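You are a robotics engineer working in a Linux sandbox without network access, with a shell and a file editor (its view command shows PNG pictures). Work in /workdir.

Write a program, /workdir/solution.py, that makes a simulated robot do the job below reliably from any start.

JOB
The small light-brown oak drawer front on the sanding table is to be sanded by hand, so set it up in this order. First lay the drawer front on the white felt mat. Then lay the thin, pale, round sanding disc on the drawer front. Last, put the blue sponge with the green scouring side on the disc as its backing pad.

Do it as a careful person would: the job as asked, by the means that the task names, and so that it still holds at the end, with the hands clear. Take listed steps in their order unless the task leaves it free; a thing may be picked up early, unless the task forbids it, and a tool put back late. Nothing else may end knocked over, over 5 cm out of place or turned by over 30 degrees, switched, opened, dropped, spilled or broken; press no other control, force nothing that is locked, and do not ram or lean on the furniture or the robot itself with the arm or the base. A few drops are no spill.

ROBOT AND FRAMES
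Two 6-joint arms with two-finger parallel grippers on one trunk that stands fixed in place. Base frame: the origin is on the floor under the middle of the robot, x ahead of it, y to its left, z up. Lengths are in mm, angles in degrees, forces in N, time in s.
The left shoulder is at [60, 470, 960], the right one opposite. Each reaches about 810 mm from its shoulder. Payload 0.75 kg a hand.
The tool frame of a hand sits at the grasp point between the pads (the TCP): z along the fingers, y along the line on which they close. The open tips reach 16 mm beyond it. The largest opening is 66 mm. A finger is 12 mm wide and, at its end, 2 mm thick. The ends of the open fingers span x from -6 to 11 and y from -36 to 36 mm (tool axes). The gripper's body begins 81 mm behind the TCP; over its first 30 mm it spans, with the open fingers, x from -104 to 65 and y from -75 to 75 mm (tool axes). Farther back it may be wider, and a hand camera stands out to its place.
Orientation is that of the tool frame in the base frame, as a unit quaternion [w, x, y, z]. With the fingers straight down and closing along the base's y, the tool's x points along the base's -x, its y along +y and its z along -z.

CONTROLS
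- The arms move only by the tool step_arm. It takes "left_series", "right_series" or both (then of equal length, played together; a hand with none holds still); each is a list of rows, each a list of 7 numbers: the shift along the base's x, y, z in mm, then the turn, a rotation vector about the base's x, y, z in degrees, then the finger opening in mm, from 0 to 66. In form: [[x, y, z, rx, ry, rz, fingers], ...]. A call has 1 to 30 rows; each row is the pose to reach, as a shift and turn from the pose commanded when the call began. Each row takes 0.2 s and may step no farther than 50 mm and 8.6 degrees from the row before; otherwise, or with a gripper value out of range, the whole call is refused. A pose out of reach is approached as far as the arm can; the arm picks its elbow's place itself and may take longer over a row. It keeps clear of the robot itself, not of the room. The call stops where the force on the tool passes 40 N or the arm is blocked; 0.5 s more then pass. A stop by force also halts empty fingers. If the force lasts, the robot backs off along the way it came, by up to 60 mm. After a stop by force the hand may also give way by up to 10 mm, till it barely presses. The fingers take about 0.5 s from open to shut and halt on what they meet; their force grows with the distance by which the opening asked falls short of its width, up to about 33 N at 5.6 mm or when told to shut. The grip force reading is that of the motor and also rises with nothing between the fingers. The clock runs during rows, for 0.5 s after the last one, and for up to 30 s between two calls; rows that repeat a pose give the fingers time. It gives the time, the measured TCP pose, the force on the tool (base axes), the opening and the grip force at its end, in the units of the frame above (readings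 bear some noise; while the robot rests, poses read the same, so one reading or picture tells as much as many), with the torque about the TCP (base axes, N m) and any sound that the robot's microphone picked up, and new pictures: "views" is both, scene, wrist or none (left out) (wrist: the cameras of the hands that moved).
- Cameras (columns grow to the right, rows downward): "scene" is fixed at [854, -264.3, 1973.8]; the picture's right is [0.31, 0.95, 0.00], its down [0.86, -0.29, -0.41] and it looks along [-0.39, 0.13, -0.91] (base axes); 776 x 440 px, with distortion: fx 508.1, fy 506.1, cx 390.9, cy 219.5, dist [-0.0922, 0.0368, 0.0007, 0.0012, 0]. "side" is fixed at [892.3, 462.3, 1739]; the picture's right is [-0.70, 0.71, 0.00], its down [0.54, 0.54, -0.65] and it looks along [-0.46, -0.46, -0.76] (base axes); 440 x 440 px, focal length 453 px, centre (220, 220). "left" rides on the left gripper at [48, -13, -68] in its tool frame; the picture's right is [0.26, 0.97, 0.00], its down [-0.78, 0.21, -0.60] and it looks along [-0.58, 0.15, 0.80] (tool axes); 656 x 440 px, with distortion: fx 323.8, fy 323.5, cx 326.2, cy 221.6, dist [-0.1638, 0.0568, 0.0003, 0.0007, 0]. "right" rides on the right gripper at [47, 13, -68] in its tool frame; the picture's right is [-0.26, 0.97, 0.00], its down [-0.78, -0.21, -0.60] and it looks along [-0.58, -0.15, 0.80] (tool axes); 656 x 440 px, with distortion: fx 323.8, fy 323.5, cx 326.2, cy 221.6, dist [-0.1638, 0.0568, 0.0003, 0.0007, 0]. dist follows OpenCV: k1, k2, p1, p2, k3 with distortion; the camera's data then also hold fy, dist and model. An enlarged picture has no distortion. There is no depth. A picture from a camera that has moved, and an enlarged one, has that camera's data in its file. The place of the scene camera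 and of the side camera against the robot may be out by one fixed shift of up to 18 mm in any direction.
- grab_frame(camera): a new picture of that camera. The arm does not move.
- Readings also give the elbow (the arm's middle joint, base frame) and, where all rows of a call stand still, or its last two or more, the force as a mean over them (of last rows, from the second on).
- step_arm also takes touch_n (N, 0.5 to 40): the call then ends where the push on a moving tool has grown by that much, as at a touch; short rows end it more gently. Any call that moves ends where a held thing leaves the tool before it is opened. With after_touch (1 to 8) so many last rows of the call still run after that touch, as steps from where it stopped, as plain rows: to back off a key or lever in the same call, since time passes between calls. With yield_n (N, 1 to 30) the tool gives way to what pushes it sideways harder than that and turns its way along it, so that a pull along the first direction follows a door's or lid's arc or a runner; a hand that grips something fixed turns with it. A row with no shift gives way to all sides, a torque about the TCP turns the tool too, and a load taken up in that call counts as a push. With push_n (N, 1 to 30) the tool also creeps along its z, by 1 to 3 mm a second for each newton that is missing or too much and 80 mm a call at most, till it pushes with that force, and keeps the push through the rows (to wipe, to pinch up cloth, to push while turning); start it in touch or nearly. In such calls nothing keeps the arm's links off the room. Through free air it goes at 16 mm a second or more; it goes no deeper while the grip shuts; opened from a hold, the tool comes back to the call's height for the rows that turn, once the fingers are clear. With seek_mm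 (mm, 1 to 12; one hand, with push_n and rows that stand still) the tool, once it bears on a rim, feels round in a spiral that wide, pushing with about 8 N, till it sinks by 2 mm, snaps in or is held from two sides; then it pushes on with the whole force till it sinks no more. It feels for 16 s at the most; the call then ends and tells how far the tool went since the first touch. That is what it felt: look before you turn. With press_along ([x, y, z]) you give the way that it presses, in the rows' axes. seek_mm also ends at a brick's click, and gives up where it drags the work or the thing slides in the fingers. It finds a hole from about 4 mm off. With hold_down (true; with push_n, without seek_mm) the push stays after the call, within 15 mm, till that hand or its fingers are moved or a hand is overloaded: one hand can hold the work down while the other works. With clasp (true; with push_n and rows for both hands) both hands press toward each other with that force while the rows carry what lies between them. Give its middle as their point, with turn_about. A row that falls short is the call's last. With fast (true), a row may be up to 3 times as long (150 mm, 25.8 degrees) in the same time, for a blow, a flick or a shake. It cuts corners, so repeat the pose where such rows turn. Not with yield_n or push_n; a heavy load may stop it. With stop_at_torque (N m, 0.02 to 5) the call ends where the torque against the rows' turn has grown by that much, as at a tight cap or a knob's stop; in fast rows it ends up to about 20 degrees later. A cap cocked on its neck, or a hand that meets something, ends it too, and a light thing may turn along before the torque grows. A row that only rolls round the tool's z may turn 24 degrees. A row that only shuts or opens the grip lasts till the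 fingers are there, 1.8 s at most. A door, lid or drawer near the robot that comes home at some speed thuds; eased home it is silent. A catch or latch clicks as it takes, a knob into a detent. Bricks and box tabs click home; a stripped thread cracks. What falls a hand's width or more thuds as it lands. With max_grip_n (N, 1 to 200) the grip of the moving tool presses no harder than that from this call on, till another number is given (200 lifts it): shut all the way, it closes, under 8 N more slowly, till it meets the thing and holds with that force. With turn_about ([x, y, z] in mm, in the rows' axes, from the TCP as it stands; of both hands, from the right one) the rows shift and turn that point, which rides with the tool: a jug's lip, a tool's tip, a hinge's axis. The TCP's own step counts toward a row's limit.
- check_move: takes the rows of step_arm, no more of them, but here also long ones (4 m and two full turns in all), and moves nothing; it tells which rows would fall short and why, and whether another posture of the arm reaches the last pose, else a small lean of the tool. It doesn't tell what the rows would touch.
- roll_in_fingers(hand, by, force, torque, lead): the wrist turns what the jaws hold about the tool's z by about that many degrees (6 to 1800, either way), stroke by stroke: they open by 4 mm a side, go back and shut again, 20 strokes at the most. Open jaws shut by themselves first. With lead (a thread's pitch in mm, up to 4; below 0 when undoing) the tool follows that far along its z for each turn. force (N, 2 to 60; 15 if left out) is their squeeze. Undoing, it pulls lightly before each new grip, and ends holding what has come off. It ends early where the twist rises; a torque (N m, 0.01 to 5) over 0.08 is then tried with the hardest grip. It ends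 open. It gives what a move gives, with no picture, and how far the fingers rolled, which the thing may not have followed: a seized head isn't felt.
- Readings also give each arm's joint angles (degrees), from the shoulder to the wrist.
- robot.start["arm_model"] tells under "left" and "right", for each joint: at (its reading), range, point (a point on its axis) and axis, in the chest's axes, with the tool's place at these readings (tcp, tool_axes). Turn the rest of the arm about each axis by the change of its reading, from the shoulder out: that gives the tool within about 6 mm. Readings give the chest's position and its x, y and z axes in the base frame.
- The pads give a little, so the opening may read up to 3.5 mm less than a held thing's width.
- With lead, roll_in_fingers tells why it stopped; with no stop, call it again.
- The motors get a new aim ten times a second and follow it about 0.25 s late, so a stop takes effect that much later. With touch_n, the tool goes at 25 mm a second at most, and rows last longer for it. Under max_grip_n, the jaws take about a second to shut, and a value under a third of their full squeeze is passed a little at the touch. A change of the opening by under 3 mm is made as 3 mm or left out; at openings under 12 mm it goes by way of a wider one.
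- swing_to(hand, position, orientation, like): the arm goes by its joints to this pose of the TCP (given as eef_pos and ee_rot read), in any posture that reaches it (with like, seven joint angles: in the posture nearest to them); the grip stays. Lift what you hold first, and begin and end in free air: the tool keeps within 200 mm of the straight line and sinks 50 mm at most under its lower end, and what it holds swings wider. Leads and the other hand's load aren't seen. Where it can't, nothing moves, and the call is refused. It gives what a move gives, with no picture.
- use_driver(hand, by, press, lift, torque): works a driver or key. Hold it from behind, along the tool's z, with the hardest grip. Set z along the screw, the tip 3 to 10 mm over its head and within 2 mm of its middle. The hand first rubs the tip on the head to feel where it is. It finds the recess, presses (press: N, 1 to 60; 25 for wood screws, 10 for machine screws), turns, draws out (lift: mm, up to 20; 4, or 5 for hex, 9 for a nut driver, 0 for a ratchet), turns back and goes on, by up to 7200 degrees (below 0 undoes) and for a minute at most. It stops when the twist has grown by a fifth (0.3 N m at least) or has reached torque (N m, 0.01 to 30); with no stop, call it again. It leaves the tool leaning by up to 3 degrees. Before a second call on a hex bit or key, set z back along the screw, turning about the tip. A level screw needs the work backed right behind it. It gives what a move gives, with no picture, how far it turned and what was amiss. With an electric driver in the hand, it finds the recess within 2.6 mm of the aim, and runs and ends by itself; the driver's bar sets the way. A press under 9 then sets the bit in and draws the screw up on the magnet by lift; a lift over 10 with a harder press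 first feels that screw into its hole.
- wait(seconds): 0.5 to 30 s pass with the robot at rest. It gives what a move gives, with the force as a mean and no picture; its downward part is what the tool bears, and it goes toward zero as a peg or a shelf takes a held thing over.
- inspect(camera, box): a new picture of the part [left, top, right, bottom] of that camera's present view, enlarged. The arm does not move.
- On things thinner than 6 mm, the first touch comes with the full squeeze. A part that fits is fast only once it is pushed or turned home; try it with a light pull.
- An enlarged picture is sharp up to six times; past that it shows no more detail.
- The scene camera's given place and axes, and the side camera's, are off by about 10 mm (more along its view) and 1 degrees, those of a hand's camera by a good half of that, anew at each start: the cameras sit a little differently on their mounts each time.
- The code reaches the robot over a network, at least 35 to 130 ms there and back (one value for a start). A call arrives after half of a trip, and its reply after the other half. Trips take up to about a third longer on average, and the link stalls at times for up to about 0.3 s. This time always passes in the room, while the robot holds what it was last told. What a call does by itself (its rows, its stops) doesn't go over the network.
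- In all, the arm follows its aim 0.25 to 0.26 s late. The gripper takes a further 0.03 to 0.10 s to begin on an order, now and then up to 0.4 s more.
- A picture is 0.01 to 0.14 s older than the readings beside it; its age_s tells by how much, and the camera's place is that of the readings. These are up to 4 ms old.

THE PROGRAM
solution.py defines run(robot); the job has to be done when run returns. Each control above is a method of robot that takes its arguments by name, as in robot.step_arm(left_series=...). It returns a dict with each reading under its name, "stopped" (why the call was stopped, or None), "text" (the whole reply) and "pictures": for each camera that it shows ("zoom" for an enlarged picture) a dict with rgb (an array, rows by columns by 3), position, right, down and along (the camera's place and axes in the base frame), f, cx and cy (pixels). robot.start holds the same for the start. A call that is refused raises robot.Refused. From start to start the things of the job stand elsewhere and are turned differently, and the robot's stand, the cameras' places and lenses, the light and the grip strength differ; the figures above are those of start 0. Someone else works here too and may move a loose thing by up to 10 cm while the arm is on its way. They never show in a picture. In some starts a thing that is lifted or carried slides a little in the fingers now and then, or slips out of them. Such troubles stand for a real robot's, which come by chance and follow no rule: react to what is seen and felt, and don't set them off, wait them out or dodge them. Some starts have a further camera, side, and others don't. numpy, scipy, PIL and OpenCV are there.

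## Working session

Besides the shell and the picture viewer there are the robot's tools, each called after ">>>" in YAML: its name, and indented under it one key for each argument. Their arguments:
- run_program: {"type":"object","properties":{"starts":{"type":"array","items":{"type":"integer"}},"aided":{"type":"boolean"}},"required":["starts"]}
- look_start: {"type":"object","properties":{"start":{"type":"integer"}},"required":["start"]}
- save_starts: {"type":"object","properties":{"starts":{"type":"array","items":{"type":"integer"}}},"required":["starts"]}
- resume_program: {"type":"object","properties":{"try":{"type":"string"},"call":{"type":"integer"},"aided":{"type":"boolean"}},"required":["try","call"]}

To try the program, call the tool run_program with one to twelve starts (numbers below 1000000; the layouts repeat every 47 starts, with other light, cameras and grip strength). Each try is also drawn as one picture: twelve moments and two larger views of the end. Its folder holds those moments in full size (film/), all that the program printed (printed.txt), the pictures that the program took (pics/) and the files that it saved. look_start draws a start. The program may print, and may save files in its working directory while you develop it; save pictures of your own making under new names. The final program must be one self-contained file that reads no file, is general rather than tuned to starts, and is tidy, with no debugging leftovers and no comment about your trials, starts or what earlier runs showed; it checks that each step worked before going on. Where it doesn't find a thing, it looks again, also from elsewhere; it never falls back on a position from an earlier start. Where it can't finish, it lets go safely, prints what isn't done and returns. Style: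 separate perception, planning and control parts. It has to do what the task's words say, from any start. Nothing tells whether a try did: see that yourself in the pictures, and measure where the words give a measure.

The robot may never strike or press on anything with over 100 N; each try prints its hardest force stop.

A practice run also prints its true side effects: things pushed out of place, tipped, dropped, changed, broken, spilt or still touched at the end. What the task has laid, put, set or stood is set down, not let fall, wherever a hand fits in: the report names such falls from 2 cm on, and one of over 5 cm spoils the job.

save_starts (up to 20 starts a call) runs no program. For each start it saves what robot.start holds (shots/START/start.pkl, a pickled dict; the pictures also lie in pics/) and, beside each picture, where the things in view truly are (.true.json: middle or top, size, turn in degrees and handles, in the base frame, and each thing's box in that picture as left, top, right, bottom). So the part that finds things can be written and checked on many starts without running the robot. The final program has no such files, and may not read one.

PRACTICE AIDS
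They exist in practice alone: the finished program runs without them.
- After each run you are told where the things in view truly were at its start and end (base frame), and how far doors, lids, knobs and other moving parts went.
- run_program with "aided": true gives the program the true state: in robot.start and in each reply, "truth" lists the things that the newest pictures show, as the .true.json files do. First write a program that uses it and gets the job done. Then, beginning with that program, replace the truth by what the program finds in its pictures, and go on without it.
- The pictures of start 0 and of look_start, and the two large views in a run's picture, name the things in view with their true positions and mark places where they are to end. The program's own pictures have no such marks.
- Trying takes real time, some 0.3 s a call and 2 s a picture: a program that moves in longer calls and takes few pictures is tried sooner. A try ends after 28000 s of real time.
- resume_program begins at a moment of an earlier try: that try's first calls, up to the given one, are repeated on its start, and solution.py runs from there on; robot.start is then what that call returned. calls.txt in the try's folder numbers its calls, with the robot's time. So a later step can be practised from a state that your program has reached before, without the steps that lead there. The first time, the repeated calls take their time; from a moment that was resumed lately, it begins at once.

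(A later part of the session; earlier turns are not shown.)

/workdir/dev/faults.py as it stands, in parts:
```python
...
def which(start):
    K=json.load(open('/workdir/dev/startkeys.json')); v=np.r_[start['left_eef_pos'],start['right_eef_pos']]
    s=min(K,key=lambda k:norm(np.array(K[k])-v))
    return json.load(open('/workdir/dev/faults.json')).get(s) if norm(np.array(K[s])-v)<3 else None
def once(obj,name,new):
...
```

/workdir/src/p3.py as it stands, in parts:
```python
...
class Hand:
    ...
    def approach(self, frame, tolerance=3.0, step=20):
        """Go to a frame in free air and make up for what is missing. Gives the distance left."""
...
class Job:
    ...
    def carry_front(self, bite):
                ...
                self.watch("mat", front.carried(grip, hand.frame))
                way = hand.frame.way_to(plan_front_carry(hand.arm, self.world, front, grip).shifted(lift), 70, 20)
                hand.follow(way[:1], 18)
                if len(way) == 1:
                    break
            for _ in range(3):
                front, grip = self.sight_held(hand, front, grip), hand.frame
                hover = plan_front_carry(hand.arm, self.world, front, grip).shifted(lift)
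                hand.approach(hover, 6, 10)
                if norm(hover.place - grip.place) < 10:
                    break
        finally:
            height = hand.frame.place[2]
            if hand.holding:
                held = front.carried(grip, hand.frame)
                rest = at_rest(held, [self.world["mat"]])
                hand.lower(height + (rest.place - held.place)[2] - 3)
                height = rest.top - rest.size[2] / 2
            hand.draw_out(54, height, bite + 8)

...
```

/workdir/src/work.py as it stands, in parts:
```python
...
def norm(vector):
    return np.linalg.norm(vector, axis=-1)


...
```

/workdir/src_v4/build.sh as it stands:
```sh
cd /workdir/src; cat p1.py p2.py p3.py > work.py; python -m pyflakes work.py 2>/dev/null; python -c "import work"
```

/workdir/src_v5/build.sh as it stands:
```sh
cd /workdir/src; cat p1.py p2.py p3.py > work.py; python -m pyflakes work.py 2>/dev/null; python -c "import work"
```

```bash
cd /workdir; python - <<'E'
import json
def sub(f,a,b):
    s=open(f).read(); assert s.count(a)==1,(f,a,s.count(a)); open(f,'w').write(s.replace(a,b))
sub('src/p3.py','''                hand.approach(hover, 6, 10)
                if norm(hover.place - grip.place) < 10:
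                    break
''','''                if norm((hover.place - grip.place)[:2]) < 8:
                    break
                hand.approach(hover, 6, 10)
''')
json.dump({},open('dev/faults.json','w'))
E
sh src/build.sh; awk 'length>120' src/work.py; cp src/work.py solution.py; cp -r src src_v6; md5sum solution.py; sed -n '/def carry_front/,/---- the disc/p' solution.py
```

```text
936aa44dd1670607e3633e4eebec563a  solution.py
    def carry_front(self, bite):
        """Take the front by its overhanging end, carry it low over the mat and set it down."""
        hand, front = self.right, facing_inward(self.world["front"])
        grip = front_grip(front, bite)
        lift = (CARRY_GAP + 4) * UP
        try:
            self.take_by_faces(hand, "front", grip.shifted(-2 * UP), bite, 48, [50, -165, 0])
            if not 12 < hand.opening < 19.3:
                raise Setback("the fingers haven't got the drawer front alone")
            self.check_in_place(hand, "front", 12)
            hand.approach(grip.carried(front, front.at_height(front_goal(self.world).place[2])).shifted(lift), 4, 6)
            for _ in range(12):
                self.watch("mat", front.carried(grip, hand.frame))
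                way = hand.frame.way_to(plan_front_carry(hand.arm, self.world, front, grip).shifted(lift), 70, 20)
                hand.follow(way[:1], 18)
                if len(way) == 1:
                    break
            for _ in range(3):
                front, grip = self.sight_held(hand, front, grip), hand.frame
                hover = plan_front_carry(hand.arm, self.world, front, grip).shifted(lift)
                if norm((hover.place - grip.place)[:2]) < 8:
                    break
                hand.approach(hover, 6, 10)
        finally:
            height = hand.frame.place[2]
            if hand.holding:
                held = front.carried(grip, hand.frame)
                rest = at_rest(held, [self.world["mat"]])
                hand.lower(height + (rest.place - held.place)[2] - 3)
                height = rest.top - rest.size[2] / 2
            hand.draw_out(54, height, bite + 8)

    # ---- the disc ----
```

>>> run_program:
  starts: [14100,14109,14101,14104,14107,14113,14119,14125,14131,14137,14138,14143]

```text
start 14100: the program ran to its end; ended at 179 s after 175 calls; force stops 0; side effects: none; picture: runs/051_start14100/film.png
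truly, at the start (base frame, mm): oak drawer front middle [552.0, -208.0, 930.0], turned 8.0 degrees; clean filter mat middle [510.0, 35.0, 924.0], turned -90.0 degrees; new P240 sanding disc middle [615.0, 207.0, 921.0], turned -77.0 degrees; sponge middle [554.0, 353.0, 936.0]; emergency stop middle [688.0, -791.0, 870.0], slid to 0.0 (shut 0.0, open 6.0); zone selector middle [670.0, -826.0, 859.0], turned to 0.0 degrees (shut 0.0, open 90.0); vacuum selector middle [628.0, -887.0, 855.0], turned to 0.0 degrees (shut 0.0, open 60.0); yellow reset button middle [650.0, -859.0, 853.0], slid to -0.0 (shut 0.0, open 4.0); red stop button middle [610.0, -918.0, 849.0], slid to -0.0 (shut 0.0, open 4.0); green start button middle [590.0, -949.0, 847.0], slid to -0.0 (shut 0.0, open 4.0)
truly, at the end (base frame, mm): oak drawer front middle [511.0, 31.0, 936.0], turned -1.0 degrees; clean filter mat middle [510.0, 35.0, 923.0], turned -90.0 degrees; new P240 sanding disc middle [510.0, 32.0, 947.0], turned -135.0 degrees; sponge middle [509.0, 27.0, 965.0]
truly, parts that move: emergency stop slides from 0 (shut) to 6 (open) mm: 0 at the start, 0 to 0 on the way, 0 at the end; zone selector turns from 0 (shut) to 90 (open) degrees: 0 at the start, 0 to 0 on the way, 0 at the end; vacuum selector turns from 0 (shut) to 60 (open) degrees: 0 at the start, 0 to 0 on the way, 0 at the end; yellow reset button slides from 0 (shut) to 4 (open) mm: -0 at the start, -0 to -0 on the way, -0 at the end; red stop button slides from 0 (shut) to 4 (open) mm: -0 at the start, -0 to -0 on the way, -0 at the end; green start button slides from 0 (shut) to 4 (open) mm: -0 at the start, -0 to -0 on the way, -0 at the end; fan filter louvre turns from 0 (shut) to 80 (open) degrees: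 -0 at the start, -0 to -0 on the way, -0 at the end; sander switch slides from 0 (shut) to 10 (open) mm: 0 at the start, 0 to 0 on the way, 0 at the end
Setback: the front isn't where it was
Done.

start 14109: the program ran to its end; ended at 173 s after 174 calls; force stops 0; side effects: none; picture: runs/051_start14109/film.png
truly, at the start (base frame, mm): oak drawer front middle [574.0, -212.0, 930.0], turned 92.0 degrees; clean filter mat middle [510.0, 35.0, 924.0], turned -90.0 degrees; new P240 sanding disc middle [622.0, 203.0, 921.0], turned 92.0 degrees; sponge middle [558.0, 434.0, 936.0]; emergency stop middle [688.0, -791.0, 870.0], slid to 0.0 (shut 0.0, open 6.0); zone selector middle [670.0, -826.0, 859.0], turned to 0.0 degrees (shut 0.0, open 90.0); vacuum selector middle [628.0, -887.0, 855.0], turned to 0.0 degrees (shut 0.0, open 60.0); yellow reset button middle [650.0, -859.0, 853.0], slid to -0.0 (shut 0.0, open 4.0); red stop button middle [610.0, -918.0, 849.0], slid to -0.0 (shut 0.0, open 4.0); green start button middle [590.0, -949.0, 847.0], slid to -0.0 (shut 0.0, open 4.0)
truly, at the end (base frame, mm): oak drawer front middle [506.0, 34.0, 937.0], turned 180.0 degrees; clean filter mat middle [510.0, 35.0, 923.0], turned -90.0 degrees; new P240 sanding disc middle [507.0, 33.0, 948.0], turned 30.0 degrees; sponge middle [509.0, 29.0, 965.0]
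truly, parts that move: emergency stop slides from 0 (shut) to 6 (open) mm: 0 at the start, 0 to 0 on the way, 0 at the end; zone selector turns from 0 (shut) to 90 (open) degrees: 0 at the start, 0 to 0 on the way, 0 at the end; vacuum selector turns from 0 (shut) to 60 (open) degrees: 0 at the start, 0 to 0 on the way, 0 at the end; yellow reset button slides from 0 (shut) to 4 (open) mm: -0 at the start, -0 to -0 on the way, -0 at the end; red stop button slides from 0 (shut) to 4 (open) mm: -0 at the start, -0 to -0 on the way, -0 at the end; green start button slides from 0 (shut) to 4 (open) mm: -0 at the start, -0 to -0 on the way, -0 at the end; fan filter louvre turns from 0 (shut) to 80 (open) degrees: -0 at the start, -0 to -0 on the way, -0 at the end; sander switch slides from 0 (shut) to 10 (open) mm: 0 at the start, 0 to 0 on the way, 0 at the end
Done.

start 14101: the program ran to its end; ended at 175 s after 160 calls; force stops 0; side effects: none; picture: runs/051_start14101/film.png
truly, at the start (base frame, mm): oak drawer front middle [562.0, -313.0, 930.0], turned -85.0 degrees; clean filter mat middle [510.0, -65.0, 924.0], turned -90.0 degrees; new P240 sanding disc middle [537.0, 119.0, 921.0], turned 42.0 degrees; sponge middle [522.0, 313.0, 936.0]
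truly, at the end (base frame, mm): oak drawer front middle [509.0, -67.0, 936.0], turned 0.0 degrees; clean filter mat middle [510.0, -65.0, 923.0], turned -90.0 degrees; new P240 sanding disc middle [507.0, -68.0, 947.0], turned -28.0 degrees; sponge middle [509.0, -66.0, 965.0]
truly, parts that move: fan filter louvre turns from 0 (shut) to 80 (open) degrees: -0 at the start, -0 to -0 on the way, -0 at the end; sander switch slides from 0 (shut) to 10 (open) mm: 0 at the start, 0 to 0 on the way, 0 at the end
Done.

start 14104: the program ran to its end; ended at 165 s after 151 calls; force stops 0; side effects: none; picture: runs/051_start14104/film.png
truly, at the start (base frame, mm): oak drawer front middle [522.0, -246.0, 930.0], turned -4.0 degrees; clean filter mat middle [460.0, -15.0, 924.0], turned -90.0 degrees; new P240 sanding disc middle [476.0, 204.0, 921.0], turned -108.0 degrees; sponge middle [497.0, 395.0, 936.0]; emergency stop middle [638.0, -841.0, 870.0], slid to 0.0 (shut 0.0, open 6.0); zone selector middle [620.0, -876.0, 859.0], turned to 0.0 degrees (shut 0.0, open 90.0); yellow reset button middle [600.0, -909.0, 853.0], slid to -0.0 (shut 0.0, open 4.0); vacuum selector middle [578.0, -937.0, 855.0], turned to 0.0 degrees (shut 0.0, open 60.0); red stop button middle [560.0, -968.0, 849.0], slid to -0.0 (shut 0.0, open 4.0); green start button middle [539.0, -999.0, 847.0], slid to -0.0 (shut 0.0, open 4.0)
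truly, at the end (base frame, mm): oak drawer front middle [458.0, -16.0, 937.0], turned 0.0 degrees; clean filter mat middle [460.0, -15.0, 923.0], turned -90.0 degrees; new P240 sanding disc middle [456.0, -14.0, 948.0], turned 178.0 degrees; sponge middle [451.0, -11.0, 965.0]
truly, parts that move: emergency stop slides from 0 (shut) to 6 (open) mm: 0 at the start, 0 to 0 on the way, 0 at the end; zone selector turns from 0 (shut) to 90 (open) degrees: 0 at the start, 0 to 0 on the way, 0 at the end; yellow reset button slides from 0 (shut) to 4 (open) mm: -0 at the start, -0 to -0 on the way, -0 at the end; vacuum selector turns from 0 (shut) to 60 (open) degrees: 0 at the start, 0 to 0 on the way, 0 at the end; red stop button slides from 0 (shut) to 4 (open) mm: -0 at the start, -0 to -0 on the way, -0 at the end; green start button slides from 0 (shut) to 4 (open) mm: -0 at the start, -0 to -0 on the way, -0 at the end; sander switch slides from 0 (shut) to 10 (open) mm: 0 at the start, 0 to 0 on the way, 0 at the end
Done.

start 14107: the program ran to its end; ended at 148 s after 152 calls; force stops 0; side effects: none; picture: runs/051_start14107/film.png
truly, at the start (base frame, mm): oak drawer front middle [501.0, -267.0, 930.0], turned 40.0 degrees; clean filter mat middle [460.0, -15.0, 924.0], turned -90.0 degrees; new P240 sanding disc middle [490.0, 171.0, 921.0], turned -76.0 degrees; sponge middle [562.0, 486.0, 936.0]; emergency stop middle [638.0, -841.0, 870.0], slid to 0.0 (shut 0.0, open 6.0); zone selector middle [620.0, -876.0, 859.0], turned to 0.0 degrees (shut 0.0, open 90.0); red stop button middle [560.0, -968.0, 849.0], slid to -0.0 (shut 0.0, open 4.0)
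truly, at the end (base frame, mm): oak drawer front middle [460.0, -14.0, 936.0], turned 0.0 degrees; clean filter mat middle [460.0, -15.0, 923.0], turned -90.0 degrees; new P240 sanding disc middle [460.0, -12.0, 948.0], turned -149.0 degrees; sponge middle [460.0, -7.0, 965.0]
truly, parts that move: emergency stop slides from 0 (shut) to 6 (open) mm: 0 at the start, 0 to 0 on the way, 0 at the end; zone selector turns from 0 (shut) to 90 (open) degrees: 0 at the start, 0 to 0 on the way, 0 at the end; red stop button slides from 0 (shut) to 4 (open) mm: -0 at the start, -0 to -0 on the way, -0 at the end; sander switch slides from 0 (shut) to 10 (open) mm: 0 at the start, 0 to 0 on the way, 0 at the end
Done.

start 14113: the program ran to its end; ended at 145 s after 124 calls; force stops 0; side effects: none; picture: runs/051_start14113/film.png
truly, at the start (base frame, mm): oak drawer front middle [590.0, -297.0, 930.0], turned 0.0 degrees; clean filter mat middle [560.0, -65.0, 924.0], turned -90.0 degrees; new P240 sanding disc middle [619.0, 145.0, 921.0], turned -93.0 degrees; sponge middle [690.0, 329.0, 936.0]
truly, at the end (base frame, mm): oak drawer front middle [552.0, -64.0, 936.0], turned 0.0 degrees; clean filter mat middle [560.0, -64.0, 923.0], turned -90.0 degrees; new P240 sanding disc middle [553.0, -64.0, 948.0], turned -163.0 degrees; sponge middle [552.0, -61.0, 965.0]
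truly, parts that move: fan filter louvre turns from 0 (shut) to 80 (open) degrees: -0 at the start, -0 to -0 on the way, -0 at the end; sander switch slides from 0 (shut) to 10 (open) mm: 0 at the start, 0 to 0 on the way, 0 at the end
Done.

start 14119: the program ran to its end; ended at 217 s after 200 calls; force stops 0; side effects: none; picture: runs/051_start14119/film.png
truly, at the start (base frame, mm): oak drawer front middle [554.0, -273.0, 930.0], turned -21.0 degrees; clean filter mat middle [510.0, -15.0, 924.0], turned -90.0 degrees; new P240 sanding disc middle [542.0, 212.0, 921.0], turned -53.0 degrees; sponge middle [487.0, 545.0, 936.0]; emergency stop middle [688.0, -841.0, 870.0], slid to 0.0 (shut 0.0, open 6.0); zone selector middle [670.0, -876.0, 859.0], turned to 0.0 degrees (shut 0.0, open 90.0)
truly, at the end (base frame, mm): oak drawer front middle [500.0, -15.0, 936.0], turned 0.0 degrees; clean filter mat middle [510.0, -15.0, 923.0], turned -90.0 degrees; new P240 sanding disc middle [497.0, -12.0, 947.0], turned -129.0 degrees; sponge middle [498.0, -9.0, 965.0]
truly, parts that move: emergency stop slides from 0 (shut) to 6 (open) mm: 0 at the start, 0 to 0 on the way, 0 at the end; zone selector turns from 0 (shut) to 90 (open) degrees: 0 at the start, 0 to 0 on the way, 0 at the end; fan filter louvre turns from 0 (shut) to 80 (open) degrees: -0 at the start, -0 to -0 on the way, -0 at the end; sander switch slides from 0 (shut) to 10 (open) mm: 0 at the start, 0 to 0 on the way, 0 at the end
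Setback: the front isn't where it was
Done.

start 14125: the program ran to its end; ended at 130 s after 131 calls; force stops 0; side effects: none; picture: runs/051_start14125/film.png
truly, at the start (base frame, mm): oak drawer front middle [540.0, -247.0, 930.0], turned 0.0 degrees; clean filter mat middle [510.0, -15.0, 924.0], turned -90.0 degrees; new P240 sanding disc middle [520.0, 146.0, 921.0], turned -90.0 degrees; sponge middle [580.0, 276.0, 936.0]; emergency stop middle [688.0, -841.0, 870.0], slid to 0.0 (shut 0.0, open 6.0); zone selector middle [670.0, -876.0, 859.0], turned to 0.0 degrees (shut 0.0, open 90.0); vacuum selector middle [628.0, -937.0, 855.0], turned to 0.0 degrees (shut 0.0, open 60.0); yellow reset button middle [650.0, -909.0, 853.0], slid to -0.0 (shut 0.0, open 4.0)
truly, at the end (base frame, mm): oak drawer front middle [511.0, -20.0, 936.0], turned -1.0 degrees; clean filter mat middle [510.0, -15.0, 923.0], turned -90.0 degrees; new P240 sanding disc middle [511.0, -21.0, 947.0], turned -162.0 degrees; sponge middle [511.0, -19.0, 965.0]
truly, parts that move: emergency stop slides from 0 (shut) to 6 (open) mm: 0 at the start, 0 to 0 on the way, 0 at the end; zone selector turns from 0 (shut) to 90 (open) degrees: 0 at the start, 0 to 0 on the way, 0 at the end; vacuum selector turns from 0 (shut) to 60 (open) degrees: 0 at the start, 0 to 0 on the way, 0 at the end; yellow reset button slides from 0 (shut) to 4 (open) mm: -0 at the start, -0 to -0 on the way, -0 at the end; fan filter louvre turns from 0 (shut) to 80 (open) degrees: -0 at the start, -0 to -0 on the way, -0 at the end; sander switch slides from 0 (shut) to 10 (open) mm: 0 at the start, 0 to 0 on the way, 0 at the end
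Done.

start 14131: the program ran to its end; ended at 169 s after 161 calls; force stops 0; side effects: none; picture: runs/051_start14131/film.png
truly, at the start (base frame, mm): oak drawer front middle [548.0, -326.0, 930.0], turned 168.0 degrees; clean filter mat middle [510.0, -65.0, 924.0], turned -90.0 degrees; new P240 sanding disc middle [579.0, 91.0, 921.0], turned -85.0 degrees; sponge middle [636.0, 392.0, 936.0]
truly, at the end (base frame, mm): oak drawer front middle [512.0, -66.0, 937.0], turned 179.0 degrees; clean filter mat middle [510.0, -64.0, 923.0], turned -90.0 degrees; new P240 sanding disc middle [511.0, -62.0, 948.0], turned -155.0 degrees; sponge middle [510.0, -60.0, 965.0]
truly, parts that move: fan filter louvre turns from 0 (shut) to 80 (open) degrees: -0 at the start, -0 to -0 on the way, -0 at the end; sander switch slides from 0 (shut) to 10 (open) mm: 0 at the start, 0 to 0 on the way, 0 at the end
Done.

start 14137: the program ran to its end; ended at 153 s after 149 calls; force stops 0; side effects: none; picture: runs/051_start14137/film.png
truly, at the start (base frame, mm): oak drawer front middle [535.0, -334.0, 930.0], turned 169.0 degrees; clean filter mat middle [460.0, -115.0, 924.0], turned -90.0 degrees; new P240 sanding disc middle [479.0, 173.0, 921.0], turned 54.0 degrees; sponge middle [561.0, 397.0, 936.0]
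truly, at the end (base frame, mm): oak drawer front middle [460.0, -117.0, 936.0], turned 180.0 degrees; clean filter mat middle [460.0, -115.0, 923.0], turned -90.0 degrees; new P240 sanding disc middle [463.0, -125.0, 945.0], turned -23.0 degrees; sponge middle [456.0, -110.0, 962.0]
truly, parts that move: sander switch slides from 0 (shut) to 10 (open) mm: 0 at the start, 0 to 0 on the way, 0 at the end
Done.

start 14138: the program ran to its end; ended at 177 s after 174 calls; force stops 0; side effects: none; picture: runs/051_start14138/film.png
truly, at the start (base frame, mm): oak drawer front middle [616.0, -287.0, 930.0], turned -165.0 degrees; clean filter mat middle [560.0, -65.0, 924.0], turned -90.0 degrees; new P240 sanding disc middle [646.0, 172.0, 921.0], turned -166.0 degrees; sponge middle [586.0, 380.0, 936.0]
truly, at the end (base frame, mm): oak drawer front middle [562.0, -69.0, 936.0], turned 179.0 degrees; clean filter mat middle [559.0, -64.0, 923.0], turned -90.0 degrees; new P240 sanding disc middle [562.0, -70.0, 947.0], turned 128.0 degrees; sponge middle [560.0, -65.0, 965.0]
truly, parts that move: fan filter louvre turns from 0 (shut) to 80 (open) degrees: -0 at the start, -0 to -0 on the way, -0 at the end; sander switch slides from 0 (shut) to 10 (open) mm: 0 at the start, 0 to 0 on the way, 0 at the end
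Done.

start 14143: the program ran to its end; ended at 158 s after 142 calls; force stops 0; side effects: none; picture: runs/051_start14143/film.png
truly, at the start (base frame, mm): oak drawer front middle [506.0, -312.0, 930.0], turned 170.0 degrees; clean filter mat middle [460.0, -65.0, 924.0], turned -90.0 degrees; new P240 sanding disc middle [491.0, 143.0, 921.0], turned -85.0 degrees; sponge middle [465.0, 311.0, 936.0]; emergency stop middle [638.0, -891.0, 870.0], slid to 0.0 (shut 0.0, open 6.0); zone selector middle [620.0, -926.0, 859.0], turned to 0.0 degrees (shut 0.0, open 90.0); vacuum selector middle [578.0, -987.0, 855.0], turned to 0.0 degrees (shut 0.0, open 60.0)
truly, at the end (base frame, mm): oak drawer front middle [457.0, -66.0, 936.0], turned 180.0 degrees; clean filter mat middle [460.0, -65.0, 923.0], turned -90.0 degrees; new P240 sanding disc middle [457.0, -69.0, 948.0], turned -151.0 degrees; sponge middle [455.0, -66.0, 965.0]
truly, parts that move: emergency stop slides from 0 (shut) to 6 (open) mm: 0 at the start, 0 to 0 on the way, 0 at the end; zone selector turns from 0 (shut) to 90 (open) degrees: 0 at the start, 0 to 0 on the way, 0 at the end; vacuum selector turns from 0 (shut) to 60 (open) degrees: 0 at the start, 0 to 0 on the way, 0 at the end; fan filter louvre turns from 0 (shut) to 80 (open) degrees: -0 at the start, -0 to -0 on the way, -0 at the end
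Done.
```

View /workdir/runs/051_start14137/film.png

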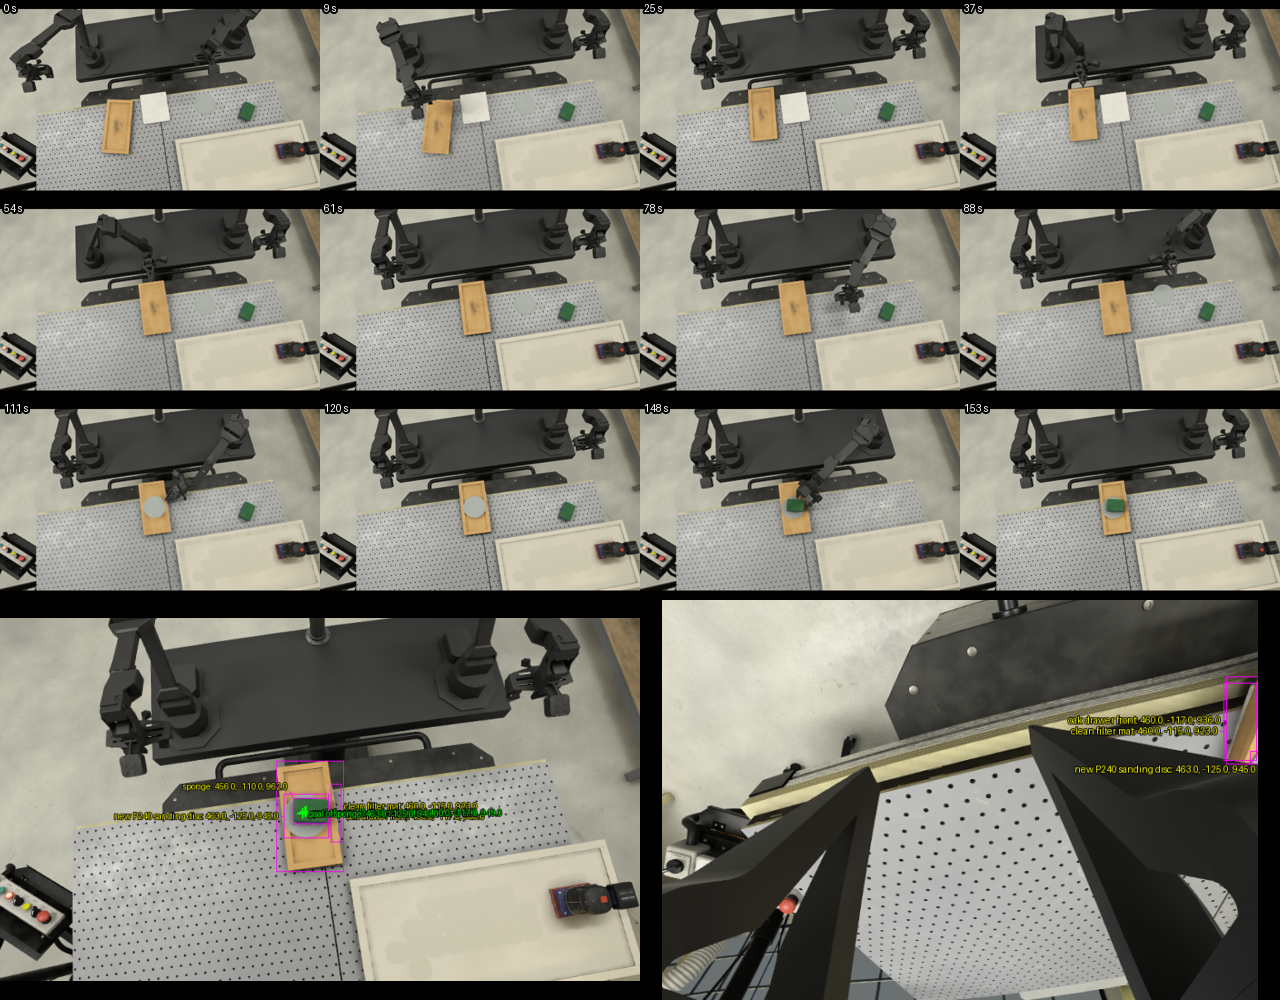

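```bash
cd /workdir; md5sum solution.py src/work.py runs/051_start14137/solution.py; grep -n "open(\|pickle\|truth\|dbg\|sys\.\|import " solution.py; grep -n "print(" solution.py
```

```text
936aa44dd1670607e3633e4eebec563a  solution.py
936aa44dd1670607e3633e4eebec563a  src/work.py
936aa44dd1670607e3633e4eebec563a  runs/051_start14137/solution.py
7:from contextlib import suppress
8:from dataclasses import dataclass, replace
9:from functools import cache
10:from itertools import product
12:import cv2
13:import numpy as np
14:from scipy.ndimage import map_coordinates
15:from scipy.optimize import least_squares
16:from scipy.spatial import cKDTree
17:from scipy.spatial.transform import Rotation
1474:                print("Setback:", setback)
1485:    print("Done." if done == len(STEPS) else "Not done: " + "; ".join(STEPS[done:]) + ".")
```

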